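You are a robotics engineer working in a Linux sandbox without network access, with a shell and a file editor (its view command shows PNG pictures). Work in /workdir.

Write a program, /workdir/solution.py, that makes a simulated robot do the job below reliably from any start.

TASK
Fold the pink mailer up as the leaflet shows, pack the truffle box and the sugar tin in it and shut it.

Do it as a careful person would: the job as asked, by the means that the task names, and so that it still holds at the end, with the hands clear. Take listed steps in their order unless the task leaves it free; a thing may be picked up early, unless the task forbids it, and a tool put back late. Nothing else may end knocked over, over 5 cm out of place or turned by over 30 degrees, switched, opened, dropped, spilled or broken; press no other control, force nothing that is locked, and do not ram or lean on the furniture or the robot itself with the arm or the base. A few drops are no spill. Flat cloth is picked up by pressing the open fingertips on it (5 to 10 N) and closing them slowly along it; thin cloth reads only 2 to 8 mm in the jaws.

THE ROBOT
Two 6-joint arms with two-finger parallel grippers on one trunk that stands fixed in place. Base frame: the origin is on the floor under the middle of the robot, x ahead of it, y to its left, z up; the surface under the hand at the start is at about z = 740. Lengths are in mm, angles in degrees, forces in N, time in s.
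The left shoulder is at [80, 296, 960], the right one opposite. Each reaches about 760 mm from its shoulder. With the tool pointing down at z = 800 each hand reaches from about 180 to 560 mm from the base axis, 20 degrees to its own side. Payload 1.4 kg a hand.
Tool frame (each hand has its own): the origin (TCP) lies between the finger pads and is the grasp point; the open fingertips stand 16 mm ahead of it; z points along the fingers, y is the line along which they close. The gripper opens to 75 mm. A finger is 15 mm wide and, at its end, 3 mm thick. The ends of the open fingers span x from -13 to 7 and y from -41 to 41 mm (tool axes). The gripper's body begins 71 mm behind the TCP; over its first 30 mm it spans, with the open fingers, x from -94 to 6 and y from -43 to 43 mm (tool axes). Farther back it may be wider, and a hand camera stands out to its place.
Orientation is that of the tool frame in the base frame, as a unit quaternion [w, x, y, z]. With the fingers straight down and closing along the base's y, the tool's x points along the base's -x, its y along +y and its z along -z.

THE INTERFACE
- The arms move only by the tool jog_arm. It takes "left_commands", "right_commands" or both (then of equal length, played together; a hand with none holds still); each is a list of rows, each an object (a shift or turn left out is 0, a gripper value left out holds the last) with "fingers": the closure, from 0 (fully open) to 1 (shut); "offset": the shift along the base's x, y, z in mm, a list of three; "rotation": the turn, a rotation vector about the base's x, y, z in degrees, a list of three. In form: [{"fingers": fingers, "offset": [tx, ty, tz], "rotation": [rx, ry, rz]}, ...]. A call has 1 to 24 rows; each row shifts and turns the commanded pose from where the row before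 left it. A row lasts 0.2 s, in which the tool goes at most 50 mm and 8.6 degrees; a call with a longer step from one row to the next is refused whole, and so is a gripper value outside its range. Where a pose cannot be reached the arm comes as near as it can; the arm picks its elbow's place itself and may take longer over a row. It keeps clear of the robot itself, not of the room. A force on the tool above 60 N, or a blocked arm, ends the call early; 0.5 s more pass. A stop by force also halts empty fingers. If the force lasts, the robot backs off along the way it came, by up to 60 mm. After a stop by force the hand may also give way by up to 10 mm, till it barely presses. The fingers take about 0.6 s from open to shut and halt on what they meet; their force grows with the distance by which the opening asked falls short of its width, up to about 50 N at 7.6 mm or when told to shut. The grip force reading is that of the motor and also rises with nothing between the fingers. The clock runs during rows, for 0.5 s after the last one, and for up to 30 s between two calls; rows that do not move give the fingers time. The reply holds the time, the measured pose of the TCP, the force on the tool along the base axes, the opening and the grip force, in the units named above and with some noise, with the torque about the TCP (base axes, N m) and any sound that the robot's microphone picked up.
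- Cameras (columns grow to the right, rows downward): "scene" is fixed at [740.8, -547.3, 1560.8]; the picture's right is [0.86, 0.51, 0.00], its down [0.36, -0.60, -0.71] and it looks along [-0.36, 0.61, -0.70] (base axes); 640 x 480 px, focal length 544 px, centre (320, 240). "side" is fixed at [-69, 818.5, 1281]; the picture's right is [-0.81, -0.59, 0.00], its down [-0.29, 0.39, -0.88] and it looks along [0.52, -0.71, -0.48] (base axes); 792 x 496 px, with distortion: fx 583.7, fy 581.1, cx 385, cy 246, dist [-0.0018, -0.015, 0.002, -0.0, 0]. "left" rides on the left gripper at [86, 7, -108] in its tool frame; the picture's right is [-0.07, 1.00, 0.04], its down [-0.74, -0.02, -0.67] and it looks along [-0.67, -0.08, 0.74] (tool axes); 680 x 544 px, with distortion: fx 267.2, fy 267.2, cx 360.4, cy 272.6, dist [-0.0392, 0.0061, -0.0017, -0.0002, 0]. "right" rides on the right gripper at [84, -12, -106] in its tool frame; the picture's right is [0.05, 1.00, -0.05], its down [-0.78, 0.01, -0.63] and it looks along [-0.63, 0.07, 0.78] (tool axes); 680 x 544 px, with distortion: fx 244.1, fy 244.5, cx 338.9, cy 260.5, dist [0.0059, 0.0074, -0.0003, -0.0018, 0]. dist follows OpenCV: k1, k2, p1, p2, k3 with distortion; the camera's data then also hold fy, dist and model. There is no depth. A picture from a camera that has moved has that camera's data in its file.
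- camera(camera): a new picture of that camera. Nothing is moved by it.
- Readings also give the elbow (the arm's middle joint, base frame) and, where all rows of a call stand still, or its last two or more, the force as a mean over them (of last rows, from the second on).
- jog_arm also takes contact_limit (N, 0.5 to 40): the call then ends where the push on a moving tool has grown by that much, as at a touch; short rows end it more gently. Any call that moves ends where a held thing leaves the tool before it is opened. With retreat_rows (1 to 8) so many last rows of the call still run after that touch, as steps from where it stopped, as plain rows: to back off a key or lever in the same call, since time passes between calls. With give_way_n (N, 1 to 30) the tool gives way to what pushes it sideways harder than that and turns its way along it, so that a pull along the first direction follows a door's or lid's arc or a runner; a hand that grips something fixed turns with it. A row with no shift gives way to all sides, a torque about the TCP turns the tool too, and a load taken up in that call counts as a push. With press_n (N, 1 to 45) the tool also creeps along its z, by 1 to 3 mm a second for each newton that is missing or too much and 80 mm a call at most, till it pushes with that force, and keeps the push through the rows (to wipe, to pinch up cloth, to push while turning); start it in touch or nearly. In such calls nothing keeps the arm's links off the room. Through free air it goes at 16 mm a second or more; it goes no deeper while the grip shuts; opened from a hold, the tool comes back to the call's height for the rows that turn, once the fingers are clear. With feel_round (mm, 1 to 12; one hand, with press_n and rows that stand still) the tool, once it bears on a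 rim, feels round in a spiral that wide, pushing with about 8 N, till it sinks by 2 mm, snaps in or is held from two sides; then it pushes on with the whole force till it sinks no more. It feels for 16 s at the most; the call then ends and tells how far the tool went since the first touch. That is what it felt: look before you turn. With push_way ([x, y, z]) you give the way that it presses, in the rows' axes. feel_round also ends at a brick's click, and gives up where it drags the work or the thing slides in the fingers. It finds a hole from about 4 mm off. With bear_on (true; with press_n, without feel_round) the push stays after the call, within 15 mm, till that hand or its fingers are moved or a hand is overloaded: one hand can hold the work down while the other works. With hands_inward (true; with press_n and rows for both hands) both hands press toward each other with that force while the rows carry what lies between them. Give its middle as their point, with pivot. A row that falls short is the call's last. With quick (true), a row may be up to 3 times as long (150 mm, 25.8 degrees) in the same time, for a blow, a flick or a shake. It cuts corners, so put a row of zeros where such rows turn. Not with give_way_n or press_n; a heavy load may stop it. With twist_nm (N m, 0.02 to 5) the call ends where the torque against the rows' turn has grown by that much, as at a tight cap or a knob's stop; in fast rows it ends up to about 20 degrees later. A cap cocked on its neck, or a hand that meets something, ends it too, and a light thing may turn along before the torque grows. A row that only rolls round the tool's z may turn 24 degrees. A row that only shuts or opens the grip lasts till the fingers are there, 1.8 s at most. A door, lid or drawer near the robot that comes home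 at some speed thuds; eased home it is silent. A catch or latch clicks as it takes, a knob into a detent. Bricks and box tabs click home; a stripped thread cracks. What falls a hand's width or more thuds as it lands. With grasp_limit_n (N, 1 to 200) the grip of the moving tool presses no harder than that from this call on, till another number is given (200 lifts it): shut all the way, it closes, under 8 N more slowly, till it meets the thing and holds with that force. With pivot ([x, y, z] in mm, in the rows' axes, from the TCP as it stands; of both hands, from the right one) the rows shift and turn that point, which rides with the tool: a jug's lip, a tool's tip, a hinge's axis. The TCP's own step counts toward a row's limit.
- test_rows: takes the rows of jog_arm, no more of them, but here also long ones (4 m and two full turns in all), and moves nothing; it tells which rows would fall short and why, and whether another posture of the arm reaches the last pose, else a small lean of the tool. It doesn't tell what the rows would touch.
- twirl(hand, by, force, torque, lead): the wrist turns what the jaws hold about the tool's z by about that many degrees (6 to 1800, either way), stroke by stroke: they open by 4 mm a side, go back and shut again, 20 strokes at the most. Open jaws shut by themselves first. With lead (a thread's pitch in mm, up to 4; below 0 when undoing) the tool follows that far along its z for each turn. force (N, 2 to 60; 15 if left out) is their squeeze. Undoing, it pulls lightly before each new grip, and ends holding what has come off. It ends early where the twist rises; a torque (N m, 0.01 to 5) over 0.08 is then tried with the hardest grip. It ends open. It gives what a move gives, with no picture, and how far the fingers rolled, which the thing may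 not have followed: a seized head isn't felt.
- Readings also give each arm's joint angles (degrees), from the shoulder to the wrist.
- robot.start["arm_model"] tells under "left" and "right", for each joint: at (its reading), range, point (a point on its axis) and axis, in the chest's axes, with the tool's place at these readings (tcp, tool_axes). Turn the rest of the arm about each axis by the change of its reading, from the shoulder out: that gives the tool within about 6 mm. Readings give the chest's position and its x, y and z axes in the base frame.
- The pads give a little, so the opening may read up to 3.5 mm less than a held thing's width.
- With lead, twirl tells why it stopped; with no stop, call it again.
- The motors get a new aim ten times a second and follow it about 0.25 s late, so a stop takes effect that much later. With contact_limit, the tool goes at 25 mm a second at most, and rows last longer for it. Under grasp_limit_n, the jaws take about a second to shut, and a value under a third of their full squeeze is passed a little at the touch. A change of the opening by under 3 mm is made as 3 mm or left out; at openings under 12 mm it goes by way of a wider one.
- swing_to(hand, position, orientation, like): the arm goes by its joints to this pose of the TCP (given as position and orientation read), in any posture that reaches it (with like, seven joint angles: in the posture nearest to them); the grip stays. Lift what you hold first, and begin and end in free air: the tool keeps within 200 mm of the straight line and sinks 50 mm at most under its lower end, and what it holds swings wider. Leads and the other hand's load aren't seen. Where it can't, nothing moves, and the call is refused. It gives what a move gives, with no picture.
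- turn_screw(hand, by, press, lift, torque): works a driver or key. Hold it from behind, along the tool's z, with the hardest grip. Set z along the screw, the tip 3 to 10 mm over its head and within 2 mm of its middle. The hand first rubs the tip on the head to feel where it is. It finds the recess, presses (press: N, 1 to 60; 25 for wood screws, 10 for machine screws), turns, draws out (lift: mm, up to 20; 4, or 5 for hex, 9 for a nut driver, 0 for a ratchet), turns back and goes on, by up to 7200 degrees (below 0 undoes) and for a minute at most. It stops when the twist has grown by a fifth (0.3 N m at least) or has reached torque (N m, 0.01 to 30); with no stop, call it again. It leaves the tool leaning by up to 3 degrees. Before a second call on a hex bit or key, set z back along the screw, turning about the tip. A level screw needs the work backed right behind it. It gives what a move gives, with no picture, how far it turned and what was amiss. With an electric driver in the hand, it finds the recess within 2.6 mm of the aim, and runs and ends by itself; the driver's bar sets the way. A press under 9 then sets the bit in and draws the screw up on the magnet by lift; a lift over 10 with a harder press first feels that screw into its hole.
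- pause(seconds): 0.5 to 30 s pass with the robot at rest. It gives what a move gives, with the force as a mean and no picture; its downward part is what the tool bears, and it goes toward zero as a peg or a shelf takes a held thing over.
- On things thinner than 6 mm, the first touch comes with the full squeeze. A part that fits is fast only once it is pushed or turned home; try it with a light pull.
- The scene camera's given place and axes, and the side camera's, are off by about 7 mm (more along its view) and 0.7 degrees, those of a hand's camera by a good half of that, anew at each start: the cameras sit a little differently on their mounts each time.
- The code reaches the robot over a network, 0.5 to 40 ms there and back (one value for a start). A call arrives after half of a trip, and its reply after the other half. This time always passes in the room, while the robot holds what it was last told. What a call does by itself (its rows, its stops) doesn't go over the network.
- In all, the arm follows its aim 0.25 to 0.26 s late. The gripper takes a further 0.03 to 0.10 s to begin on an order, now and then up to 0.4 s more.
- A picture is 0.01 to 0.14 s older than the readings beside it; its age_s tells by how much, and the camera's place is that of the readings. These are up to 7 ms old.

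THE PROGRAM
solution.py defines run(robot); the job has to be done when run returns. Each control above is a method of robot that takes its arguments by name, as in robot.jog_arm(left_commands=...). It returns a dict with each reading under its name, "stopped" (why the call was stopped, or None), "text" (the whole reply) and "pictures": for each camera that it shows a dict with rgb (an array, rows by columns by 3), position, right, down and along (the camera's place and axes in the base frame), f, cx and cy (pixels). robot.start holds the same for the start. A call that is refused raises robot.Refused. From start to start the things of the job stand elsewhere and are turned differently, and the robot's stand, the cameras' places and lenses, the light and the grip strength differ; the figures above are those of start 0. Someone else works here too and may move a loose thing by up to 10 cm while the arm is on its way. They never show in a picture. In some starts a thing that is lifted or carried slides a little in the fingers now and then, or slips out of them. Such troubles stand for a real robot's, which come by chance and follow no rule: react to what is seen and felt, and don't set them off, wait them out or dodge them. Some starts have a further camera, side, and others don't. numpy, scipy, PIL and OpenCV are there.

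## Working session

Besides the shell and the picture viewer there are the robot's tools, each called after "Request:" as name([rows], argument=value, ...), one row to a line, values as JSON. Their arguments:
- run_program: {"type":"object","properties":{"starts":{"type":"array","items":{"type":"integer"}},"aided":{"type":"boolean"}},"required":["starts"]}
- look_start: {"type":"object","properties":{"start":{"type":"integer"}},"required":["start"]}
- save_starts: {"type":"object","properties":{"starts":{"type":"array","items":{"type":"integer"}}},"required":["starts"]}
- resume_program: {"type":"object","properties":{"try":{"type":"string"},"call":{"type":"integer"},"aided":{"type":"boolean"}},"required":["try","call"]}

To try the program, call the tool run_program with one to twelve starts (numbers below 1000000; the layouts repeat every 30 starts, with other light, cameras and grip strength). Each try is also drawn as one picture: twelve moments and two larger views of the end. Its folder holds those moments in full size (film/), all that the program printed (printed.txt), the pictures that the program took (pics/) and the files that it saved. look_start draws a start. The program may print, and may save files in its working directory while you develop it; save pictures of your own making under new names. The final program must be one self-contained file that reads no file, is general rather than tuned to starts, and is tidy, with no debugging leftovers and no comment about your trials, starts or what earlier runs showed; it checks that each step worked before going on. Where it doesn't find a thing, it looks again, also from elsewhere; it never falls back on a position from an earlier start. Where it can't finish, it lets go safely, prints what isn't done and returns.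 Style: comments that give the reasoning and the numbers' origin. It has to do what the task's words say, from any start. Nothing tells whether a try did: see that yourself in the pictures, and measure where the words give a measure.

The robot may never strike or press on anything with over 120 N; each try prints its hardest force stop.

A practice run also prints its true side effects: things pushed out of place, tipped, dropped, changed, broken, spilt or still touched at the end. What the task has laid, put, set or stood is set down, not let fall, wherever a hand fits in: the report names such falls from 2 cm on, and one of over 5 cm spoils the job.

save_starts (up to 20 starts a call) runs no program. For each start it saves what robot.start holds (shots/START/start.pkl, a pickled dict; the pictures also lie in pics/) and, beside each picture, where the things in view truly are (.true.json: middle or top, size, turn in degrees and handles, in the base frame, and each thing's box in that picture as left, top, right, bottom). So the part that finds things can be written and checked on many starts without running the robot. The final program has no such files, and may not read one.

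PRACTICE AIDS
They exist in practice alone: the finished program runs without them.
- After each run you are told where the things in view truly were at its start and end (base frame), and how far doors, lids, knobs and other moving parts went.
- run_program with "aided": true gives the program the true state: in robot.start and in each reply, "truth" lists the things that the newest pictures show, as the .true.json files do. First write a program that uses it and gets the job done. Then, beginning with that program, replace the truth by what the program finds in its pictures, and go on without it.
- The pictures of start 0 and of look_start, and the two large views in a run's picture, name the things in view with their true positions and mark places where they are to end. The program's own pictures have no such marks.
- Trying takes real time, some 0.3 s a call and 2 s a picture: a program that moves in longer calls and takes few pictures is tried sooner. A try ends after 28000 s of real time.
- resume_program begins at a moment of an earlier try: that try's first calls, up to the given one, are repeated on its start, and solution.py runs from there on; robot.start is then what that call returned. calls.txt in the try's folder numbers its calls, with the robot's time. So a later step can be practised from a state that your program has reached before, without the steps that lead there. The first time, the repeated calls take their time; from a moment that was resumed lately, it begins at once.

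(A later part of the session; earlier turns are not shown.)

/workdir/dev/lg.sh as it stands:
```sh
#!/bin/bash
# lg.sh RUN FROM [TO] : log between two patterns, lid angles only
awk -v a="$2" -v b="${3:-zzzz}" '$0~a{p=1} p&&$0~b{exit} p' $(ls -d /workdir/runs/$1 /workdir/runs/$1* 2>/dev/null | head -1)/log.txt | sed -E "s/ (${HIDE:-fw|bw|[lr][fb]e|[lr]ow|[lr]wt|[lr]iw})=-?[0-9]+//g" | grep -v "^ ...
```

```bash
cd /workdir; cat src/e_motion.py src/h_strokes.py
```

```text
# ------------------------------------------------------------------------------------------------
# Moving.  The joints are springs, so a push is made by commanding each joint beyond its place by
# torque / stiffness, and it is felt from how far the joints stay behind their command.
# ------------------------------------------------------------------------------------------------

STIFFNESS = np.radians([80, 80, 80, 10, 10, 10])  # N m per degree, from pressing on the table
FRICTION_LAG = vec(0.16, 0.32, 0.26, 0.3, 0.24, 0.2)  # degrees by which a moving joint trails
OPEN = 75.0
JAW_STEP = 3.1  # the jaws make no smaller steps
TIP = vec(2, 0, 16)  # the middle of the fingers' ends
PAD = vec(1, 0, 8)  # where shut jaws bear on card
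PALM = vec(6, 0, -64)  # the edge of the gripper's body between the fingers


class Aim:
    """A waypoint: the tool point `at` lies at `point` and pushes with `force`; the jaws are `gap` apart."""

    def __init__(self, point, axes, gap, at=TIP, force=(0, 0, 0)):
        self.point, self.axes, self.gap = vec(*point), axes, gap
        self.at, self.force = vec(*at), vec(*force)
        self.pose = pose_of(axes, self.point - axes @ self.at)
        self.shapes = {}

    def but(self, shift=0, **changes):
        given = dict(point=self.point + shift, axes=self.axes, gap=self.gap, at=self.at, force=self.force)
        return Aim(**given | changes)

    def slack(self, shift=0):
        return self.but(shift, force=(0, 0, 0))

    def carried(self, change):
        turn = change[:3, :3]
        return self.but(point=place(change, self.point), axes=turn @ self.axes, force=turn @ self.force)

    def toward(self, other, share):
        def mix(first, second):
            return first + (second - first) * share

        gap = mix(self.gap, other.gap)
        return Aim(mix(place(self.pose, other.at), other.point),
                   rot(rotvec_of(other.axes @ self.axes.T) * share) @ self.axes,
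                   gap if abs(gap - other.gap) > JAW_STEP else other.gap, other.at, mix(self.force, other.force))


def tool_axes(camera_heading, lean=(0, 0)):
    """Fingers down, the camera toward a heading, then the wrist leant by so many degrees along x and y."""
    return rot((-lean[1], lean[0], 0)) @ rot_z(camera_heading) @ np.diag([1.0, -1, -1])


def balls(*stations):
    """A row of touching balls through stations (x, y, z, radius)."""
    return np.vstack([steps(vec(*a), vec(*b), max(4, 0.4 * (a[3] + b[3]))) for a, b in zip(stations, stations[1:])])


# The robot's shape as balls, from the given sizes and from pictures.  A finger is a three-cornered
# plate: its edge on the camera's side runs along z, the other at 45 degrees.
FINGER_BALLS = np.vstack([balls((5.7, 1.3, 14.7, 1.3), (-4, 11, -48, 11)),
                          balls((-1.5, 1.3, 14.7, 1.3), (-30, 6, -22, 6), (-52, 9, -43, 10), (-82, 12, -58, 15))])
HAND_BALLS = np.vstack([*(balls((-82, y, -68, 13), (-6, y, -68, 13)) for y in (-30, 0, 30)),
                        balls((-44, 0, -166, 29), (-44, 0, -100, 29)), balls((-10, 0, -120, 9), (75, 0, -120, 9)),
                        [(90, 0, -116, 24)]])
LINK_BALLS = [balls((0, 0, 130, 33), (0, 0, 264, 38)), balls((0, 0, 0, 48), (60, 0, 60, 48), (110, 0, 60, 30), (245, 0, 60, 30)),
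              vec((0, 0, 0, 36), (74, 0, 50, 32), (74, 0, 70, 32))]
FINGERS = 2 * len(FINGER_BALLS)
GRIPPER = FINGERS + len(HAND_BALLS)
RADII = np.vstack([FINGER_BALLS, FINGER_BALLS, HAND_BALLS, *LINK_BALLS])[:, 3]


def arm_balls(side, q, gap):
    """The balls' centres: first the fingers, then the rest of the hand, then the links."""
    *links, _, tool = link_poses(side, q)
    finger = FINGER_BALLS + vec(0, gap / 2, 0, 0)
    parts = [(tool, np.vstack([finger, finger * vec(1, -1, 1, 1), HAND_BALLS])), *zip(links, LINK_BALLS)]
    return np.vstack([place(pose, part[:, :3]) for pose, part in parts])


class Arm:
    """One arm: what it was told, what it reads, and where it truly is."""

    def __init__(self, side, reply):
        self.side, self.sign = side, SIDES[side]
        self.calibration = Calibration(side)
        self.correction = np.eye(4)
        self.way_out, self.load, self.taken_at = [], None, None
        self.lag, self.trim = np.zeros(6), np.zeros(6)
        self.read(reply)
        self.told_gap = self.gap
        self.start_afresh()

    def read(self, reply):
        w, x, y, z = reply[f"{self.side}_orientation"]
        self.reading = pose_of(Rotation.from_quat([x, y, z, w]).as_matrix(), reply[f"{self.side}_position"])
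        self.joints = solve_joints(self.side, self.reading)[0]
        self.gap = reply[f"{self.side}_width"]

    def start_afresh(self):
        self.told, self.wanted, self.lag = self.reading, self.joints, np.zeros(6)
        self.aim_here()

    def aim_here(self):
        pose = self.correction @ self.calibration.true_pose(self.wanted)
        self.aim = Aim(place(pose, TIP), pose[:3, :3], self.told_gap)

    @property
    def pose(self):
        return self.correction @ self.calibration.true_pose(self.joints, self.aim.force, self.aim.at)

    @property
    def point(self):
        return place(self.pose, self.aim.at)

    @property
    def push(self):
        """The force that the tool exerts, good to a newton or two."""
        behind = (solve_joints(self.side, self.told)[0] - self.lag - self.trim - self.joints) / FRICTION_LAG
        slopes = levers(self.side, self.joints, self.aim.at)[0] / (STIFFNESS * FRICTION_LAG)[:, None]
        return np.linalg.lstsq(slopes, behind, rcond=None)[0]

    @property
    def lack(self):
        """The force with which the joints' springs pull the tool toward its aim, beyond the one that was planned."""
        slopes = levers(self.side, self.joints, self.aim.at)[0]
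        return np.linalg.solve(1000 * np.radians(slopes.T / STIFFNESS @ slopes), self.aim.point - self.point)

    def joints_for(self, aim):
        """What the joints should read at an aim, what to add for its force, and the room to the limits."""
        q, room = solve_joints(self.side, inverse(self.correction) @ aim.pose)
        wanted = self.calibration.reading(np.maximum(q, JOINT_LOW), aim.force, aim.at)
        spring = levers(self.side, q, aim.at)[0] @ aim.force / STIFFNESS
        return wanted, spring, min(room, (wanted + spring - JOINT_LOW).min(), (JOINT_HIGH - wanted - spring).min())

    def shape_at(self, aim):
        """The arm's balls where they are and where they are commanded to be, and its room to its own limits.
        The robot keeps itself clear by the commanded posture, keeps its hands 160 mm ahead of its middle,
        and takes an arm for blocked whose joint stays some 20 degrees behind."""
        if self.side not in aim.shapes:
            wanted, spring, joint_room = self.joints_for(aim)
            q = solve_joints(self.side, inverse(self.correction) @ aim.pose)[0]
            told = arm_balls(self.side, wanted + spring, aim.gap)
            room = min(2 * joint_room, 4 * (17 - np.abs(spring).max()),
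                       (told[:, 0] - RADII)[np.r_[:GRIPPER, -3:0]].min() - 160)
            aim.shapes[self.side] = (place(self.correction, arm_balls(self.side, q, aim.gap)), told,
                                     room if joint_room > -1 else joint_room - 50)
        return aim.shapes[self.side]

    def row_to(self, aim):
        wanted, spring, _ = self.joints_for(aim)
        self.lag = np.clip(self.lag + 2 * (wanted - self.wanted), -FRICTION_LAG, FRICTION_LAG)
        change = change_between(self.told, tool_pose(self.side, wanted + spring + self.lag + self.trim))
        change /= max(1, norm(change[:3]) / 49, norm(change[3:]) / 8.5)
        self.told = pose_of(rot(change[3:]) @ self.told[:3, :3], self.told[:3, 3] + change[:3])
        self.aim, self.wanted = aim, wanted
        gap = 0 if self.load else aim.gap
        if abs(gap - self.told_gap) > JAW_STEP or gap == 0:
            self.told_gap = gap
        return {"offset": change[:3].tolist(), "rotation": change[3:].tolist(),
                "fingers": float(np.clip(1 - self.told_gap / OPEN, 0, 1))}


class Rig:
    """Both arms and the cameras, with what is known of the things that they must keep clear of."""

    def __init__(self, robot):
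        self.robot = robot
        self.left, self.right = self.arms = [Arm(side, robot.start) for side in SIDES]
        self.fixed_cameras = [name for name in ("scene", "side") if name in robot.start["pictures"]]
        self.fixed_poses = {}
        self.mailer, self.surroundings = None, None
        self.goods, self.packed, self.dropped = {}, {}, {}  # on the table, in the mailer, and yet to be found again
        self.clicks, self.latched, self.attempt = 0, [], 0

    @property
    def table(self):
        return self.mailer.middle[2] - HALF_CARD

    def other(self, arm):
        return self.left if arm is self.right else self.right

    def take(self, reply):
        for arm in self.arms:
            arm.read(reply)
        self.clicks += reply["text"].count("click")

    def follow(self, paths, speed=30, rest=0, **options):
        """Runs arms through their lists of aims side by side, at `speed` millimetres a row."""
        rows = [{arm: arm.aim for arm in paths}]
        for i in range(max(len(path) for path in paths.values())):
            legs = {arm: (rows[-1][arm], path[min(i, len(path) - 1)]) for arm, path in paths.items()}
            # A newton of push is some 4 mm of command.
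            count = math.ceil(max(max(norm(end.point - place(start.pose, end.at)) / speed, 0.5,
                                      norm(end.force - start.force) * 4 / max(speed, 10),
                                      norm(rotvec_of(end.axes @ start.axes.T)) / min(7.5, speed))
                                  for start, end in legs.values()) - 1e-6)
            rows += [{arm: start.toward(end, (k + 1) / count) for arm, (start, end) in legs.items()} for k in range(count)]
        rows = rows[1:] + rows[-1:] * rest
        for first in range(0, len(rows), 24):
            reply = self.robot.jog_arm(**options, **{
                f"{arm.side}_commands": [arm.row_to(row[arm]) for row in rows[first:first + 24]] for arm in paths})
            self.take(reply)
            stopped = reply["stopped"] or ("out of reach" if "short" in reply["text"] else "")
            if stopped:
                debug(stopped, reply["left_contact_force"], reply["right_contact_force"])
                holding = {arm: [arm.aim] for arm in self.arms if arm.aim.force.any()}
                for arm in self.arms:
                    arm.start_afresh()
                if "left the tool" not in stopped or any(arm.load for arm in self.arms):
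                    raise Trouble(f"a move ended early: {stopped}")
                # Card that gives way between the jaws also counts as a thing lost.
                done = first + int(re.search(r"row (\d+)", stopped)[1]) - 1
                return self.follow(holding | {arm: [row[arm] for row in rows[done:]] for arm in paths}, speed, **options)

    def move(self, arm, *aims, **options):
        self.follow({arm: aims}, **options)

    def room(self, arm, aim, beside=None, mailer=None, touching=()):
        """An arm's least spare room (about millimetres) at an aim, with the other arm at the aim `beside`.
        The fingers may touch the table, card that lies on it and the panels and goods named."""
        mailer = mailer or self.mailer
        centres, told, own_room = arm.shape_at(aim)
        if own_room < -50:
            return own_room
        spare = [own_room, (centres[:, 2] - RADII)[FINGERS:].min() - self.table - 8,
                 (mailer.distance(centres[FINGERS:]) - RADII[FINGERS:]).min() - 3,
                 (mailer.distance(centres[:FINGERS], [*mailer.lying(), *touching]) - RADII[:FINGERS]).min() * 2]
        if self.surroundings:
            spare.append((self.surroundings.room(centres) - RADII).min() - 5)
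        spare += [(cdist(centres, good.corners).min(1) - RADII).min() for name, good in self.goods.items() if name not in touching]
        if beside:
            others = self.other(arm).shape_at(beside)
            true, told = (cdist(*pair) - RADII - RADII[:, None] for pair in zip((centres, told), others))
            spare += [true.min() - 3, told[GRIPPER:].min() - 22, told[:, GRIPPER:].min() - 22]
        return min(spare)

    def travel(self, arm, goal):
        """Takes one arm through free air, joint by joint, by way of a detour if the straight way is blocked."""
        other, start = self.other(arm), arm.aim.slack()
        arm.correction = np.eye(4)

        def between(first, last):
            ends = [solve_joints(arm.side, inverse(arm.correction) @ aim.pose)[0] for aim in (first, last)]
            poses = [arm.correction @ tool_pose(arm.side, q) for q in steps(*ends, 2.5)[1:-1]]
            return [Aim(place(pose, TIP), pose[:3, :3], last.gap) for pose in poses] + [last]

        def spare(aim):
            least = min(self.room(arm, aim, other.aim), place(aim.pose, TIP)[2] - self.table)
            if not arm.load:
                return least
            load = place(aim.pose, arm.load.corners)
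            return min(least, self.mailer.distance(load).min(), self.surroundings.room(load).min(), load[:, 2].min() - self.table)

        def room_along(path, at_first, at_last, worst=-np.inf):
            # Near its ends a path can have no more room than they have.
            least = np.inf
            for k in sorted(range(len(path) - 1), key=lambda k: abs(k - len(path) / 2)):
                least = min(least, spare(path[k]) - min(30, at_first - 2 + 2 * k, at_last + 2 * (len(path) - k - 3)))
                if least < worst:
                    break
            return least

        def exits(aim):
            ways = [-aim.axes[:, 2], *itertools.product((-1, 0, 1), (-1, 0, 1), (0.4, 1.5))]
            ends = [end for end in (aim.but(90 * unit(way)) for way in ways) if arm.joints_for(end)[2] > 0]
            ends.sort(key=lambda end: -room_along([*between(aim, end), end], spare(aim), np.inf))
            return [[], *([end] for end in ends[:4]), *([end, end.but(80 * EZ)] for end in ends[:1])]

        def routes():
            yield start, goal
            ways = itertools.product(exits(start), ([], [self.parked(arm)]), exits(goal))
            yield from sorted(([start, *out, *middle, *back[::-1], goal] for out, middle, back in ways), key=len)

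        at_start, at_goal, best = spare(start), spare(goal), (-np.inf, None)
        for route in routes():
            if all(arm.joints_for(aim)[2] > -1 for aim in route[1:]):
                path = [aim for leg in zip(route, route[1:]) for aim in between(*leg)]
                best = max(best, (room_along(path, at_start, at_goal, best[0]), path), key=lambda entry: entry[0])
                if best[0] >= 0:
                    break
        if best[0] < 0: explain_travel(self, arm, best, at_start, at_goal)
        if best[1] is None or min(map(spare, best[1])) < min(0, at_start, at_goal) - 4:
            raise Trouble(f"no free way for the {arm.side} arm")
        # Every second point is a row, and the last rows slow down.
        *path, before, goal = start, *best[1]
        self.move(arm, *path[1::2], *(before.toward(goal, share) for share in (0, 0.7, 1)), speed=48)
        # What is left of the miss in free air is the error in the robot's own weight compensation.
        arm.trim = arm.trim + 0.3 * (arm.wanted - arm.joints)

    def bring(self, goals):
        """Takes the arms to their goals in turn.  The second first makes way if it has to."""
        (first, goal), *_ = goals.items()
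        if self.room(first, goal, self.other(first).aim) < min(15, self.room(first, goal)):
            self.park(self.other(first))
        for arm, goal in goals.items():
            self.travel(arm, goal)

    def parked(self, arm):
        return Aim((330, -340 * arm.sign, self.table + 200), tool_axes(180), arm.aim.gap)

    def park(self, *arms):
        for arm in arms:
            if norm(place(arm.aim.pose, TIP) - self.parked(arm).point) > 20:
                self.travel(arm, self.parked(arm))

    def fixed_view(self, name):
        """A fixed camera's picture, with its calibrated pose once that is known, and the arms masked."""
        view = View(self.robot.camera(camera=name)["pictures"][name])
        if name in self.fixed_poses:
            view.pose, view.anchor, view.doubt = self.fixed_poses[name], self.mailer.middle, vec(1, 1, 1, 0.3, 0.3, 0.2)
        for arm in self.arms:
            view.hide(arm.shape_at(arm.aim)[0], RADII)
        return view

    def all_views(self):
        return [*map(self.fixed_view, self.fixed_cameras), *map(self.view, self.arms)]

    def view(self, arm):
        """A hand's picture, with the calibrated pose of its camera and the other arm masked."""
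        view = View(self.robot.camera(camera=arm.side)["pictures"][arm.side])
        arm.correction = np.eye(4)
        view.side, view.joints, view.gap = arm.side, arm.joints, arm.gap
        view.mount = inverse(arm.reading) @ view.pose
        view.pose = arm.pose @ arm.calibration.mount(view.mount)
        view.anchor, view.doubt = arm.pose[:3, 3], vec(1.5, 1.5, 1.5, 0.35, 0.35, 0.35)
        view.hide(self.other(arm).shape_at(self.other(arm).aim)[0][GRIPPER:], RADII[GRIPPER:])
        return view


# ------------------------------------------------------------------------------------------------
# Working with one hand while the other holds.  A stroke is a list of stages: an aim for the working
# hand, and the mailer as it is then.  A plan makes a stroke for a mailer.
# ------------------------------------------------------------------------------------------------


def choose(options, room_of, enough=6):
    """The first of the options that leaves enough room, or else the one that leaves most."""
    best = (-np.inf, None)
    for option in options:
        least = np.inf
        for room in room_of(option):
            least = min(least, room)
            if least <= best[0]:
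                break
        best = max(best, (least, option), key=lambda entry: entry[0])
        if best[0] >= enough:
            break
    explain(*best) if best[0] < enough else 0
    if best[0] < -4:
        raise Trouble("the hands find no room")
    return best[1]


def presses(rig, arm, point, force, gap):
    """Ways for a hand to press the card down with both fingertips at a point."""
    for lean, turn in itertools.product((15, 28, 40), (0, 25, -25, 45, -45, 75, -75)):
        toward = heading(arm_root(arm.side) - point) + turn
        press = Aim(point, tool_axes(toward, lean * vec(cos(toward), sin(toward))), gap, (6.5, 0, 16), -force * EZ)
        if rig.room(arm, press) > 0:
            yield press


def floor_holds(rig, arm, stages, rows=(0, 12, 24, -20, 33), columns=(0, 20, -20, 45, -45, 70, -70), gaps=(40, 70)):
    """Holds on the flat card, each after the aim that leads to it.  Those near the line of the stroke's push
    come first; with open jaws and 30 N a hold stands about 1 N m of twist."""
    points = [rig.mailer.point(x * arm.sign, y, HALF_CARD) for y in rows for x in columns]
    twists = [max(abs(np.cross(aim.point - point, aim.force)[2]) for aim, _ in stages) for point in points]
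    force = 12 + 1.4 * max(norm(aim.force) for aim, _ in stages)
    for twist, point in sorted(zip(twists, points), key=lambda entry: entry[0]):
        for press in presses(rig, arm, point, force, gaps[-1] if twist > 500 else gaps[0]) if twist < 1100 else ():
            yield press.slack(30 * EZ), press


def side_panels(side):
    return [f"{side} {part}" for part in ("outer wall", "wall top", "inner wall", "front ear", "back ear")]


def wall_grip(mailer, side, gap, lift=0, lean=0):
    """Jaws astride a side wall, the outer finger along its outside, the palm just on its top."""
    sign = SIDES[side]
    return Aim(mailer.point(sign * (OUTER_X + HALF_CARD), -34, 72 + lift),
               mailer.axes @ rot_y(sign * lean) @ tool_axes(-90, (0, -40)), gap, PALM - sign * max(gap, ROLLED_WALL) / 2 * EY)


def wall_holds(rig, arm, stages):
    """The hold on a finished side wall."""
    hold = wall_grip(rig.mailer, arm.side, ROLLED_WALL - 2.5).but(force=-12 * EZ)
    yield hold.slack(70 * EZ - 30 * hold.axes[:, 2]).but(gap=44), hold


def front_holds(rig, arm, stages):
    """Jaws on the front wall, with the hand leaning out of the lid's way, just clear of the side wall."""
    for lean in (45, 38, 52):
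        axes = rig.mailer.axes @ tool_axes(90 - 90 * arm.sign, (lean * arm.sign, 0))
        hold = Aim(rig.mailer.point((76 - 28 * sin(lean) / cos(lean)) * arm.sign, -WALL_Y, 48), axes, 0, force=-15 * EZ)
        yield hold.slack(20 * EZ - 25 * axes[:, 2]).but(gap=30), hold


def rim_holds(rig, arm, stages, rows=(-22, -30), gap=44):
    """Both fingertips on a side wall's top.  Too far in they still rest on it, but too far out they slip off."""
    for lean, row in itertools.product((55, 49, 60), rows):
        axes = rig.mailer.axes @ tool_axes(90 - 90 * arm.sign, (lean * arm.sign, 0))
        hold = Aim(rig.mailer.point(88 * arm.sign, row, WALL_HEIGHT + 1.5), axes, gap, (7, 0, 16), -18 * EZ)
        yield hold.slack(24 * EZ), hold


def coarse_first(stroke):
    """The stages in the order in which room is checked: the ends, then ever more between."""
    return [stroke[0], stroke[-1], *(stroke[k] for k in sorted(range(1, len(stroke) - 1), key=lambda k: -(k & -k)))]


def take_hold(rig, holder, above, hold):
    """The hand stops just short of its hold, so that what it is off to the side can be made up for.
    It lands lightly, and only presses if it is borne."""
    near = above.toward(hold.slack().but(gap=above.gap), 0.7)
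    rig.move(holder, above, near, speed=12)
    show(rig, holder, "near")
    hold = hold.but(np.clip(near.point - holder.point, -5, 5) * (1, 1, 0))
    holder.way_out = [hold.slack(), hold.slack().but(gap=above.gap), above]
    landing = hold.but(force=-3 * EZ)
    for aims in ([*holder.way_out[1::-1], landing, landing], [hold]):
        rig.move(holder, *aims, speed=15)
        show(rig, holder, "hold")
        if holder.point[2] < hold.point[2] - 9:
            raise Trouble(f"the {holder.side} hand has slipped off")


def set_up(rig, arm, plans, touching, holds=floor_holds, creases=()):
    """Picks a plan and brings the hand to its start.  The other hand takes hold of the mailer, unless it
    already holds it.  Gives the stroke's aims, for the mailer as it is seen from there."""
    holder, before = rig.other(arm), rig.mailer
    holding = holder.aim.force.any()

    def options():
        for plan in plans:
            stages = coarse_first(plan(before))
            if all(rig.room(arm, aim, None, state, touching) > -4 for aim, state in stages):
                for above, hold in [(holder.aim, holder.aim)] if holding else holds(rig, holder, stages):
                    yield plan, stages, above, hold

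    def room_of(option):
        _, stages, above, hold = option
        yield from (rig.room(arm, aim, braced(hold, aim), state, touching) for aim, state in stages)
        if not holding:
            yield from (rig.room(holder, above, aim, state) for aim, state in stages[:2])
            astride = hold.but(gap=above.gap)
            lift = 8 * EZ * (hold.point[2] > rig.table + 20)
            yield from (rig.room(holder, braced(astride, aim).but(lift), None, state) for aim, state in stages)

    plan, stages, above, hold = choose(options(), room_of)
    note(getattr(plan, "keywords", ""), place(inverse(before.pose), hold.point)[:2], before.axes.T @ hold.axes[:, 2] * 10)
    if holding:
        rig.travel(arm, stages[0][0])
        look(rig, arm, creases=creases)
    else:
        rig.bring({holder: above, arm: stages[0][0]})
        look(rig, arm, holder, creases=creases)
        if not is_at(rig, before.pose, 2.5):
            raise Trouble("the mailer has moved")
        above, hold = (aim.carried(rig.mailer.pose @ inverse(before.pose)) for aim in (above, hold))
        take_hold(rig, holder, above, hold)
    return [aim for aim, _ in plan(rig.mailer)]


def braced(hold, aim):
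    """The hold, pushing against the working hand: the card slides easily on the table."""
    return hold.but(force=vec(*-0.7 * aim.force[:2], hold.force[2])) if hold.force[2] and (aim.force.any() or hold.force[:2].any()) else hold


def work(rig, arm, *aims, **options):
    holder = rig.other(arm)
    rig.follow({arm: aims, holder: [braced(holder.aim, aim) for aim in aims]}, **options)


def drive(rig, arm, aims, parts, most, repeats=1, **options):
    """Works through the aims in some parts.  Creases differ, so the push that was missing at the end of one
    part, up to `most`, is added in the next.  The last aim is repeated while the hand stays short of it."""
    ways, extra = [unit(way + 1e-9) for way in np.gradient([aim.point for aim in aims], axis=0)], 0
    for part in [*np.array_split(range(len(aims)), parts), *[[-1]] * repeats]:
        work(rig, arm, *(aims[k].but(force=aims[k].force + extra * ways[k]) for k in part), **options)
        extra = np.clip(extra + arm.lack @ ways[part[-1]], 0, most)
        if CHUNK or repeats > 1: show(rig, arm)
        if part[-1] == -1 and (aims[-1].point - arm.point) @ ways[-1] < 3:
            break


def track(rig, arm, aims):
    """Keeps the hand on its path: at every second aim the push that is added to the planned one is corrected,
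    up to 4 N."""
    extra = np.zeros(3)
    for k in range(0, len(aims), 2):
        work(rig, arm, *(aim.but(force=aim.force + extra) for aim in aims[k:k + 2]), speed=10)
        show(rig, arm); truth(rig, arm.side)
        if norm(arm.aim.point - arm.point) > 30:
            raise Trouble(f"the {arm.side} hand has left its path")
        extra = extra + 0.8 * arm.lack
        extra = extra / max(1, norm(extra) / 4)


def let_go(rig, holder):
    way_out, holder.way_out = holder.way_out, []
    rig.move(holder, *way_out, speed=20)


def finish_stroke(rig, arm, expected):
    """Lets go, and measures the creases that are expected to have come to rest at new angles."""
    let_go(rig, rig.other(arm))
    for name, angle in expected.items():
        rig.mailer = rig.mailer.bent(name, angle)
    look(rig, arm, rig.other(arm), creases=list(expected))
```

```bash
cd /workdir; cat src/j1_goods.py src/j2_place.py
```

```text
# ------------------------------------------------------------------------------------------------
# Handling the goods.
# ------------------------------------------------------------------------------------------------

GRIP_FORCE = {BOX: 10, TIN: 14}  # gentle, and still ten times their weight


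def nearest_arms(rig, point):
    return sorted(rig.arms, key=lambda arm: norm(arm_root(arm.side) - point))


def seek(rig, name, near):
    """Looks for a good with all cameras, and then from above the table, part by part."""
    rig.park(*rig.arms)
    views = rig.all_views()
    targets = [vec(x, y, rig.table) for y in (330, -330, 0) for x in (380, 600)]
    targets.sort(key=lambda target: norm(target - near))
    while not (good := find_good(views, name, rig.table)):
        if not targets:
            raise Trouble(f"the {name} is not to be seen")
        target = targets.pop(0)
        arm = nearest_arms(rig, target)[0]
        homeward = heading(arm_root(arm.side) - target)
        rig.bring({arm: sighting(target, tool_axes(homeward, 10 * vec(cos(homeward), sin(homeward))), 330)})
        views = [rig.view(arm)]
    rig.goods[name] = good


def grips(rig, good):
    """Ways to take a good across its width, with the fingertips 3 mm off the table.  The hand is best pitched
    by 22 degrees, as it has to be in the tray."""
    for tilt in (0,) if good.name == TIN else (0, 7, -7, 13, -13):
        for arm, pitch in itertools.product(nearest_arms(rig, good.middle), (22, 30, 14, 38)):
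            homeward, lengthwise = heading(arm_root(arm.side) - good.middle), heading(good.pose[:, 0])
            for toward in homeward + vec(0, 25, -25, 50, -50, 80, -80) if good.name == TIN else (lengthwise, lengthwise + 180):
                axes = rot_z(toward) @ rot_x(tilt) @ tool_axes(0, (pitch, 0))
                height = max(12.5 + 30 * sin(abs(tilt)), good.size[2] / 2)
                yield arm, Aim((*good.middle[:2], rig.table + height), axes, min(OPEN, good.size[1] + 24), PAD)


def pull_nearer(rig, good):
    """Draws a good that no hand can take toward the robot, with the fingertips on its top.  A hand reaches
    farthest when it leans well back with its camera to the side."""
    arm = nearest_arms(rig, good.middle)[0]
    homeward = unit((arm_root(arm.side) - good.middle) * (1, 1, 0))
    touches = [Aim(place(good.pose, good.size[2] * EZ), tool_axes(heading(homeward) + turn, lean * homeward), 0, force=-3.5 * EZ)
               for lean in (28, 40, 52, 62) for turn in (0, 50, -50, 90, -90)]
    ways = [90 * rot_z(turn) @ homeward for turn in (0, 25, -25, 50, -50, 80, -80)]

    def room_of(option):
        press, way = option
        for share in (0.5, 1):
            corners = good.corners + share * way
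            yield min(rig.surroundings.distance(corners).min(), rig.mailer.distance(corners).min(),
                      rig.surroundings.inside(corners).min()) - 10 * share
        yield from (rig.room(arm, aim, touching=[good.name]) for aim in (press.slack(30 * EZ), press, press.but(way)))

    press, way = choose(itertools.product(touches, ways), room_of, enough=12)
    rig.bring({arm: press.slack(30 * EZ)})
    rig.move(arm, press.slack(), press, press.but(way), press.slack(way), press.slack(way + 40 * EZ), speed=10)
    rig.goods[good.name] = good.carried(pose_of(np.eye(3), way))


def pick_up(rig, name):
    """Takes a good from the table and gives the arm that has it.  It is sought anew just above it,
    since someone may have moved it."""
    def hover(arm, grip):
        if norm(change_between(arm.aim.pose, grip.but(50 * EZ).pose)) > 30:
            rig.bring({arm: grip.but(50 * EZ)})

    for _ in range(8):
        good = rig.goods[name]
        try:
            arm, grip = choose(grips(rig, good), lambda way: (rig.room(way[0], way[1].but(up * EZ), touching=[name]) for up in (0, 50)))
        except Trouble:
            pull_nearer(rig, good)
            continue
        hover(arm, grip)
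        seen = find_good([rig.view(arm)], name, rig.table)
        debug(name, good.middle, seen and seen.middle, seen and seen.size)
        if not seen:
            seek(rig, name, good.middle)
        seen = rig.goods[name] = seen or rig.goods[name]
        turn = wrap(2 * (heading(seen.pose[:, 0]) - heading(good.pose[:, 0]))) / 2 * (name == BOX)
        if norm(seen.middle - good.middle) > 12 or abs(turn) > 8:
            continue
        grip = grip.but(point=(*seen.middle[:2], grip.point[2]), axes=rot_z(turn) @ grip.axes)
        hover(arm, grip)
        rig.move(arm, grip.but(35 * EZ), grip, speed=12)
        show(rig, arm)
        if arm.point[2] < grip.point[2] + 8:  # or else a finger has landed on something
            rig.move(arm, grip.but(gap=0), rest=6, grasp_limit_n=GRIP_FORCE[name])
            debug("width", arm.gap)
            if abs(arm.gap - seen.size[1]) < 8:
                size = seen.size * (arm.gap + 1) / seen.size[1]
                arm.load, arm.taken_at = Good(name, size, inverse(arm.pose) @ rig.goods.pop(name).pose), grip.but(gap=arm.gap)
                rig.move(arm, arm.taken_at.but(25 * EZ), speed=15)
                check_load(rig, arm)
                return arm
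        rig.move(arm, grip, grip, grip.but(50 * EZ), grasp_limit_n=200)
    raise Trouble(f"the {name} could not be picked up")


def is_held(arm):
    return abs(arm.gap - arm.load.size[1]) < 8


def check_load(rig, arm):
    """Measures how a good sits in the jaws now.  It may have slid along the pads, or out of them."""
    if not is_held(arm):
        raise Trouble(f"the {arm.load.name} has slipped out of the jaws")
    view, centred = rig.view(arm), pose_of(np.eye(3), -arm.load.middle[1] * EY)
    guess = arm.load.carried(arm.pose @ centred)
    fits = [fit_good(view, outline, guess, vec(8, 1, 3, 1, 4, 1, 0.02)) for outline in blobs(view, guess.name)
            if norm(outline.mean(0) - view.pixels(guess.middle)) < 80]
    # The frame printed on the box would fit as well, like a box that is farther away.
    fits = [fit for fit in fits if abs((fit[0].middle - guess.middle) @ arm.pose[:3, 2]) < 9]
    good, miss = min([*fits, (guess, 0.028)], key=lambda fit: fit[1])
    debug("load", arm.load.middle, place(inverse(arm.pose), good.middle), miss)
    arm.load = good.carried(inverse(arm.pose))


def release(rig, arm, among, *aims):
    among[arm.load.name], arm.load = arm.load.carried(arm.pose), None
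    rig.move(arm, *aims, speed=15, grasp_limit_n=200)


def set_down(rig, arm, grip):
    rig.bring({arm: grip.but(25 * EZ)})
    rig.move(arm, grip.but(force=-1.5 * EZ), speed=12)
    free = grip.but(gap=min(OPEN, grip.gap + 20))
    release(rig, arm, rig.goods, free, free, free.but(50 * EZ))


def find_dropped(rig, good):
    """A good has slipped out of the jaws.  If that was over the tray and it shows in there, it is packed."""
    inside = [pixel for view in map(rig.view, rig.arms) for outline in blobs(view, good.name)
              for pixel in view.on_level(outline, rig.table + 20)
              if PANEL["base"].beyond(place(inverse(rig.mailer.pose), pixel)) < -10 and cv2.contourArea(outline) > 200]
    if len(rig.latched) == 2 and inside and PANEL["base"].beyond(place(inverse(rig.mailer.pose), good.middle)) < 30:
        rig.packed[good.name] = good
    else:
        seek(rig, good.name, good.middle)


def set_aside(rig, name, taken):
    """Moves a good to a free place near the robot, away from the points `taken`."""
    arm = pick_up(rig, name)
    grip = arm.taken_at
    good = arm.load.carried(grip.pose)
    taken = np.vstack([taken, *(other.corners for other in rig.goods.values())])
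    spots = sorted((vec(x, -y * arm.sign, good.middle[2]) for x in range(260, 660, 20) for y in range(200, 560, 20)),
                   key=lambda spot: norm(spot[:2] - (430, -330 * arm.sign)))
    moves = (motion(np.r_[spot - good.middle, 0, 0, turn], good.middle) for spot in spots for turn in (0, 30, -30, 60, -60))

    def room_of(move):
        corners = place(move, good.corners)
        yield min(cdist(corners[:, :2], taken[:, :2]).min() - 14, rig.surroundings.distance(corners).min() - 18,
                  rig.surroundings.inside(corners).min() - 25)
        yield from (rig.room(arm, grip.carried(move).but(up * EZ)) for up in (0, 50))

    set_down(rig, arm, grip.carried(choose(moves, room_of, enough=12)))


def box_stroke(mailer, arm, pitch):
    """The hand leans out of the lid's way, sets the box down and pushes it against the back wall."""
    tilt, (_, width, height) = 17, arm.load.size

    def stage(y, z, gap, at=arm.load.middle, pitch=pitch, tilt=tilt, force=(0, 0, 0)):
        axes = mailer.axes @ rot_x(tilt) @ tool_axes(90 - 90 * arm.sign, (pitch * arm.sign, 0))
        return Aim(mailer.point(0, y, z), axes, gap, at, mailer.way(*force)), mailer

    down, face = HALF_CARD + (width * sin(tilt) + height * cos(tilt)) / 2, WALL_Y - HALF_CARD - width
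    pushing = partial(stage, gap=0, at=TIP, pitch=16, tilt=14)
    return [stage(-8, 112, width), stage(6, 75, width), stage(18, down + 8, width), stage(18, down, width, force=(0, 0, -1.5)),
            stage(15, down, width + 16), stage(8, down + 32, width + 16),
            pushing(-18, 45), pushing(-20, 12), pushing(face - 4, 10, force=(0, 2, 0)), pushing(-8, 14), pushing(-20, 100)]


def tin_stroke(mailer, arm, pitch, box_width):
    """The tin goes down along the front wall.  Once it has settled it is slid back to the box, which leaves
    room for the tuck flap."""
    width, _, height = arm.load.size

    def stage(y, z, gap, force=(0, 0, 0)):
        axes = mailer.axes @ tool_axes(-90, (0, -pitch))
        return Aim(mailer.point(16 * arm.sign, y, z), axes, gap, arm.load.middle, mailer.way(*force)), mailer

    down, front = HALF_CARD + height / 2, HALF_CARD - WALL_Y + width / 2 + 1
    back = min(WALL_Y - box_width - width / 2, -18)
    return [stage(-22, 112, width), stage(-22, 56, width), stage(front, 46, width), stage(front, down, width, (0, 0, -1.5)),
            stage(front + 2, down, width + 14), stage(front + 2, down, width), stage(back, down, width, (0, 1.2, 0)),
            stage(back, down, width + 14), stage(-24, 100, width + 14)]


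def pack(rig, name):
    arm = pick_up(rig, name)
    pitch = -math.degrees(math.asin(arm.aim.axes[2, 0]))
    if name == BOX:
        plans = [partial(box_stroke, arm=arm, pitch=pitch + change) for change in (0, -6, 6)]
    else:
        plans = [partial(tin_stroke, arm=arm, pitch=pitch, box_width=rig.packed[BOX].size[1]) for pitch in (22, 25, 19)]
    aims = set_up(rig, arm, plans, [], rim_holds)
    correction = arm.correction
    check_load(rig, arm)
    arm.correction = correction
    aims = [aim.but(at=arm.load.middle) if aim.gap else aim for aim in aims]
    rig.move(arm, *aims[:4], speed=12)
    show(rig, arm); truth(rig, arm.side)
    release(rig, arm, rig.packed, aims[4], aims[4])
    truth(rig, arm.side)
    if name == TIN:
        rig.move(arm, aims[5].but(gap=0), rest=5, grasp_limit_n=GRIP_FORCE[TIN])
        rig.move(arm, aims[6].but(gap=0), speed=5, rest=1)
        show(rig, arm)
        rig.move(arm, aims[7], *aims[7:], speed=15, grasp_limit_n=200)
    else:
        rig.move(arm, *aims[5:-2], speed=10, rest=2)
        show(rig, arm)
        rig.move(arm, *aims[-2:], speed=20)
    finish_stroke(rig, arm, {})


# ------------------------------------------------------------------------------------------------
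# Bringing the mailer to where both hands can work on it.
# ------------------------------------------------------------------------------------------------

BEST_DISTANCE = 418  # Farther off the hands cannot stand upright; nearer, a hard push takes them to the robot's body.
BLANK_CENTRE = vec(0, 45, 0)


def contour(mailer):
    """Points along the card's edges, in the mailer's own frame."""
    return place(inverse(mailer.pose), [place(mailer.frames[i], point) for i, point in zip(OUTLINE[0][::3], OUTLINE[1][::3])])


def work_place(rig):
    """Square in front of the robot, as far as the things round it and the table's edge allow.  Flaps may hang
    over that edge, but a fingertip could not reach one that ends just short of it."""
    mailer, around, card = rig.mailer, rig.surroundings, contour(rig.mailer)
    ends = [(INNER_END * sign, 0, 0) for side, sign in SIDES.items() if f"{side} inner wall" in mailer.lying()]
    for_hands = [(INNER_END * sign * share, y, 0) for side, sign in SIDES.items() if f"{side} outer wall" in mailer.lying()
                 for share in (1.08, 1.2) for y in (-30, 0, 30)]
    borne = [*PANEL["base"].corners, *([(0, -108, 0), (60, -108, 0)] if "front wall" in mailer.lying() else [])]

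    def cost(x, y, turn):
        pose = pose_of(rot_z(turn - 90), (x, y, mailer.middle[2]))
        lack = min(around.inside(place(pose, borne)).min(), around.distance(place(pose, card)).min() - 10, 0)
        awkward = sum(-10 < around.inside(place(pose, end)) < 16 for end in ends)
        cramped = max(20 - around.distance(place(pose, for_hands)).min(), 0) if for_hands else 0
        return abs(x - BEST_DISTANCE) + 2 * abs(y) + 8 * abs(turn) - 20 * lack + 25 * awkward + 3 * cramped, pose

    return min(itertools.starmap(cost, itertools.product(range(330, 475, 4), range(-40, 41, 10), (0, -4, 4))),
               key=lambda entry: entry[0])[1]


def glide(first, last):
    """The poses through which the mailer slides from one to another, turning about its centre."""
    change = change_between(*(pose @ pose_of(np.eye(3), BLANK_CENTRE) for pose in (first, last)))
    count = 2 + int(max(norm(change[:3]) / 15, norm(change[3:]) / 5))
    return [motion(change * share, place(first, BLANK_CENTRE)) @ first for share in np.linspace(0, 1, count)]


def moves_to(rig, goal):
    return [pose @ inverse(rig.mailer.pose) for pose in glide(rig.mailer.pose, goal)]


def route_to(rig, goal):
    """Straight to the goal, or by way of a place to turn.  Gives the poses and the points that the card passes."""
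    start, around, card = rig.mailer.pose, rig.surroundings, contour(rig.mailer)
    middle = (place(start, BLANK_CENTRE) + place(goal, BLANK_CENTRE)) / 2
    routes = [[goal]] + [[*(pose_of(pose[:3, :3], middle + (x, y, 0) - pose[:3, :3] @ BLANK_CENTRE) for pose in (start, goal)), goal]
                         for x in range(-80, 41, 20) for y in range(-120, 121, 30)]
    wanted = min(10, *(around.distance(place(pose, card)).min() for pose in (start, goal)))

    def cost(route):
        poses = [pose for leg in zip([start, *route], route) for pose in glide(*leg)]
        swept = np.vstack([place(pose, card) for pose in poses])
        lack = min(around.distance(swept).min() - wanted, swept[:, 0].min() - 130, 0,
                   min(around.inside(place(pose, BLANK_CENTRE)) for pose in poses) - 70)
        in_way = sum(cdist(good.corners[:len(COMPASS):2], swept).min() < 15 for good in rig.goods.values())
        return len(poses) + 5 * len(route) - 20 * lack + 20 * in_way, route, swept

    return min(map(cost, routes), key=lambda entry: entry[0])[1:]


def is_at(rig, goal, slack=1):
    change = change_between(rig.mailer.pose, goal)
    return norm(change[:2]) < 7 * slack and abs(change[5]) < 1.8 * slack


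def slide(rig, holds, moves):
    """Leads the holds through the mailer's moves.  The table's friction differs, so a hand that stays behind
    pushes harder; it gives way by some 5 mm a newton."""
    paths = {arm: [hold.carried(move) for move in moves] for arm, hold in holds.items()}
    ways = {arm: [way / max(norm(way), 2) for way in np.gradient([aim.point for aim in path], axis=0)] for arm, path in paths.items()}
    pushes = dict.fromkeys(holds, 1)
    for part in [*np.array_split(range(len(moves)), 1 + (len(moves) > 4)), [-1], [-1]]:
        rig.follow({arm: [path[k].but(force=path[k].force + pushes[arm] * ways[arm][k]) for k in part]
                    for arm, path in paths.items()}, speed=15)
        lags = {arm: (path[part[-1]].point - arm.point) @ ways[arm][part[-1]] for arm, path in paths.items()}
        pushes = {arm: np.clip(pushes[arm] + 0.15 * lags[arm], 0, 6) for arm in holds}
        if part[-1] in (-1, len(moves) - 1) and max(lags.values()) < 4:
            break
    rig.follow({arm: path[-1:] for arm, path in paths.items()})
    rig.mailer = rig.mailer.moved(moves[-1] @ rig.mailer.pose)
    for arm in holds:
        arm.way_out = [aim.carried(moves[-1]) for aim in arm.way_out]


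def opposite_ends(mailer):
    """Pairs of flaps that lie flat and end opposite each other, with the place along them, either way round."""
    pairs = [(f"left {part}", f"right {part}", across)
             for part, across in (("back ear", 87), ("front ear", -87), ("inner wall", 0), ("lid wing", 195))]
    for *names, across in pairs + [("front wall", "tuck flap", across) for across in (-40, 40)]:
        if set(names) <= set(mailer.lying()):
            yield from ((names, across), (names[::-1], across))


def behind(hold, up):
    """Where a hook is just clear of its flap's end, and so much higher."""
    return hold.slack(vec(*-2 * hold.force[:2], up))


def end_holds(rig, moves, names, across):
    """A hook behind each of two flaps, and through how many of the moves both hands can follow."""
    mailer, holds = rig.mailer, {}

    def reach(arm, hold):
        for count, move in enumerate(moves):
            beside, state = [other.carried(move) for other in holds.values()], mailer.moved(move @ mailer.pose)
            if any(rig.room(arm, aim.carried(move), *beside, mailer=state) < 4 for aim in (hold, behind(hold, 45))):
                return count
        return len(moves)

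    for arm, panel in zip(rig.arms, map(PANEL.get, names)):
        end, force = mailer.point(*panel.spot(panel.length, across)), -3.5 * mailer.way(*panel.away) - 2 * EZ
        hooks = [hook(mailer, arm, panel, 5, pitch, way_round).but(point=end, force=force)
                 for pitch in (12, 24, 36) for way_round in (1, -1)]
        hold = max(hooks, key=partial(reach, arm))
        moves, holds[arm] = moves[:reach(arm, hold)], hold
    return holds, len(moves)


def drag_to(rig, goal, slack=1):
    """Slides the flat card between both hands.  Fingertips on its top would not do: they grip it hardly better
    than the table does."""
    for _ in range(8):
        if is_at(rig, goal, slack):
            return
        poses = glide(rig.mailer.pose, goal)[:16]
        moves = [pose @ inverse(poses[0]) for pose in poses]

        def merit(option):
            """Over the table's edge a fingertip may catch on it."""
            points = vec(*(place(move, hold.point) for hold in option[0].values() for move in moves[:option[1] + 1]))
            return [10 * option[1] - 20 - 3 * (rig.surroundings.inside(points).min() < 16)]

        holds, count = choose((end_holds(rig, moves, *ends) for ends in opposite_ends(rig.mailer)), merit, 10 * len(moves) - 20)
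        rig.bring({arm: behind(hold, 45) for arm, hold in holds.items()})
        look(rig, *rig.arms)
        if not is_at(rig, poses[0], 2.5):
            continue
        holds = {arm: hold.carried(rig.mailer.pose @ inverse(poses[0])) for arm, hold in holds.items()}
        moves = moves_to(rig, poses[count - 1])
        rig.follow({arm: [behind(hold, 6), behind(hold, -2), hold] for arm, hold in holds.items()}, speed=10, rest=1)
        slide(rig, holds, moves)
        rig.follow({arm: [behind(hold.carried(moves[-1]), up) for up in (3, 45)] for arm, hold in holds.items()})
        look(rig, *rig.arms, shift=8)
        debug("drag", *(place(inverse(poses[0]), hold.point)[:2] for hold in holds.values()), len(moves), change_between(poses[count - 1], rig.mailer.pose)[[0, 1, 5]])


def lead(rig, arm, aims, goal):
    """Takes the upright front wall and slides the mailer by it.  If the other hand has a hold, it goes along."""
    (start, astride, grip), holder, moves = aims, rig.other(arm), moves_to(rig, goal)
    rig.move(arm, start, astride, grip, speed=15, rest=2)
    slide(rig, {arm: grip} | ({holder: holder.aim} if holder.way_out else {}), moves)
    rig.move(arm, *(aim.carried(moves[-1]) for aim in (astride, astride, start)))


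def lead_to(rig, goal, slack=1):
    """Leads the mailer to a pose with the hand that has more room for it."""
    for _ in range(3):
        if is_at(rig, goal, slack):
            return
        mailer = rig.mailer

        def room_of(option):
            arm, lean = option
            for state in (mailer, mailer.moved(goal)):
                yield from (rig.room(arm, aim, None, state, ["front wall"]) for aim, _ in plumb_stroke(state, arm.side, lean))

        arm, lean = choose(itertools.product(nearest_arms(rig, mailer.middle), (10, 20, 30, 40, 48)), room_of)
        rig.park(rig.other(arm))
        rig.travel(arm, plumb_stroke(mailer, arm.side, lean)[0][0])
        look(rig, arm)
        lead(rig, arm, [aim for aim, _ in plumb_stroke(rig.mailer, arm.side, lean)], goal)
        look(rig, arm, shift=8, creases=["front wall"])


def settle(rig):
    """Brings the mailer to its place if it is not there, after clearing the goods from its way and from
    that of the fingers."""
    goal = work_place(rig)
    route, swept = ([], place(rig.mailer.pose, contour(rig.mailer))) if is_at(rig, goal, 2) else route_to(rig, goal)
    ends = [(x * sign, y, 0) for side, sign in SIDES.items() if f"{side} outer wall" in rig.mailer.lying()
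            for x in (240, 262) for y in range(-45, 46, 15)]
    taken = np.vstack([swept, *(place(goal, end) for end in ends)])
    if route: debug("route", [(p[:2, 3], round(heading(p[:, 0]))) for p in route])
    for name, good in list(rig.goods.items()):
        if cdist(good.corners, taken).min() < (15 if route else 6):
            set_aside(rig, name, taken)
    for pose in route:
        (lead_to if rig.mailer.angles["front wall"] > 70 else drag_to)(rig, pose, 1 if pose is goal else 2)
```

```bash
cd /workdir; dev/lg.sh 133_start16 "pack the truffle" | head -60; cat runs/133_start16/cks.txt | tail -8; ls runs/133_start16 | head -80 | tr '\n' ' '; cat dev/use.py
```

```text
== pack the truffle box 0
truffle box [248.9 487.6 750.3] None None
 room -8 pick_up
TROUBLE the hands find no room run do_job act pack pick_up choose
 room -57 pull_nearer
TROUBLE the hands find no room do_job act pack pick_up pull_nearer choose
 #408 TRUE [419, -1, 742] -90 rlw=1
#418 look lr [417.7 -1.8] -90.3
== pack the truffle box 1
 room -8 pick_up
TROUBLE the hands find no room run do_job act pack pick_up choose
 room -57 pull_nearer
TROUBLE the hands find no room do_job act pack pick_up pull_nearer choose
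 #419 TRUE [419, -1, 742] -90 rlw=1
#431 look lr [418. -1.2] -90.3
== pack the truffle box 2
 room -8 pick_up
TROUBLE the hands find no room run do_job act pack pick_up choose
 room -57 pull_nearer
TROUBLE the hands find no room do_job act pack pick_up pull_nearer choose
 #432 TRUE [419, -1, 742] -90 rlw=1
#444 look lr [417.8 -1.5] -90.3
== pack the truffle box 3
 room -8 pick_up
TROUBLE the hands find no room run do_job act pack pick_up choose
 room -57 pull_nearer
TROUBLE the hands find no room do_job act pack pick_up pull_nearer choose
 #445 TRUE [419, -1, 742] -90 rlw=1
#457 look lr [417.4 -1.7] -90.3
== pack the truffle box 4
 room -8 pick_up
TROUBLE the hands find no room run do_job act pack pick_up choose
 room -57 pull_nearer
TROUBLE the hands find no room do_job act pack pick_up pull_nearer choose
 #458 TRUE [419, -1, 742] -90 rlw=1
#470 look lr [417.7 -1.7] -90.3
TROUBLE 5 attempts to pack the truffle box have failed <module> run main go run do_job
flfe 216 400
frfe 236 445
lliw 255 482
lriw 274 518
rlow 296 562
rrow 317 606
crs 374 719
cls 399 768
calls.txt ck_cal.pkl ck_cls.pkl ck_crs.pkl ck_ffw.pkl ck_flbe.pkl ck_flfe.pkl ck_frbe.pkl ck_frfe.pkl ck_lfw.pkl ck_llbe.pkl ck_lliw.pkl ck_lrbe.pkl ck_lriw.pkl ck_rlow.pkl ck_rrow.pkl cks.txt film film.png log.txt look074.pkl look082.pkl look086.pkl look099.pkl look104.pkl look116.pkl look122.pkl look135.pkl look140.pkl look152.pkl look158.pkl look174.pkl look180.pkl look195.pkl look202.pkl look215.pkl look222.pkl look235.pkl look241.pkl look254.pkl look260.pkl look273.pkl look280.pkl look295.pkl look301.pkl look316.pkl look321.pkl look334.pkl look344.pkl look351.pkl look358.pkl look373.pkl look379.pkl look398.pkl look418.pkl look431.pkl look444.pkl look457.pkl look470.pkl notes.txt p100_scene.jpg p111_left.jpg p117_scene.jpg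 p136_scene.jpg p147_right.jpg p153_scene.jpg p168_scene.jpg p175_scene.jpg p190_right.jpg p196_scene.jpg p210_left.jpg p216_scene.jpg p230_right.jpg p236_scene.jpg p255_scene.jpg p274_scene.jpg p296_scene.jpg p317_scene.jpg p328_scene.jpg p330_scene.jpg import glob,pickle,json,sys,time
exec(compile(''.join(open(f).read() for f in sorted(glob.glob('/workdir/src/*.py'))),'/workdir/dev/all.py','exec'))
open('/workdir/dev/all.py','w').write(''.join(open(f).read() for f in sorted(glob.glob('/workdir/src/*.py'))))
np.set_printoptions(precision=1,suppress=True,linewidth=200)
def things(s):
    T={}
    for f in sorted(glob.glob(f'/workdir/shots/{s}/pics/*.true.json')):
        for t in json.load(open(f))['things']: T[t['name']]=t
    return T
def start(s): return pickle.load(open(f'/workdir/shots/{s}/start.pkl','rb'))
def load(f):
    p=json.load(open(f.replace('.png','.json'))); p['rgb']=cv2.imread(f)[...,::-1].copy(); return p
def sheet(ims,cols,out='/workdir/dev/m.png'):
    h=max(i.shape[0] for i in ims); w=max(i.shape[1] for i in ims); S=np.zeros((h*-(-len(ims)//cols),w*cols,3),np.uint8)
    for k,i in enumerate(ims): S[k//cols*h:,k%cols*w:][:i.shape[0],:i.shape[1]]=i if i.ndim==3 else i[...,None]
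    cv2.imwrite(out,S[...,::-1])
exec(open('/workdir/dev/harness.py').read())
exec(open('/workdir/dev/seq.py').read())
def pic_of(r,n):
    k=sum('camera' in l for l in open(r+'/calls.txt').read().split('\n')[:n])
    return sorted(f for f in glob.glob(r+'/pics/*.png') if not f.split('/')[-1].startswith('000'))[k-1]
```

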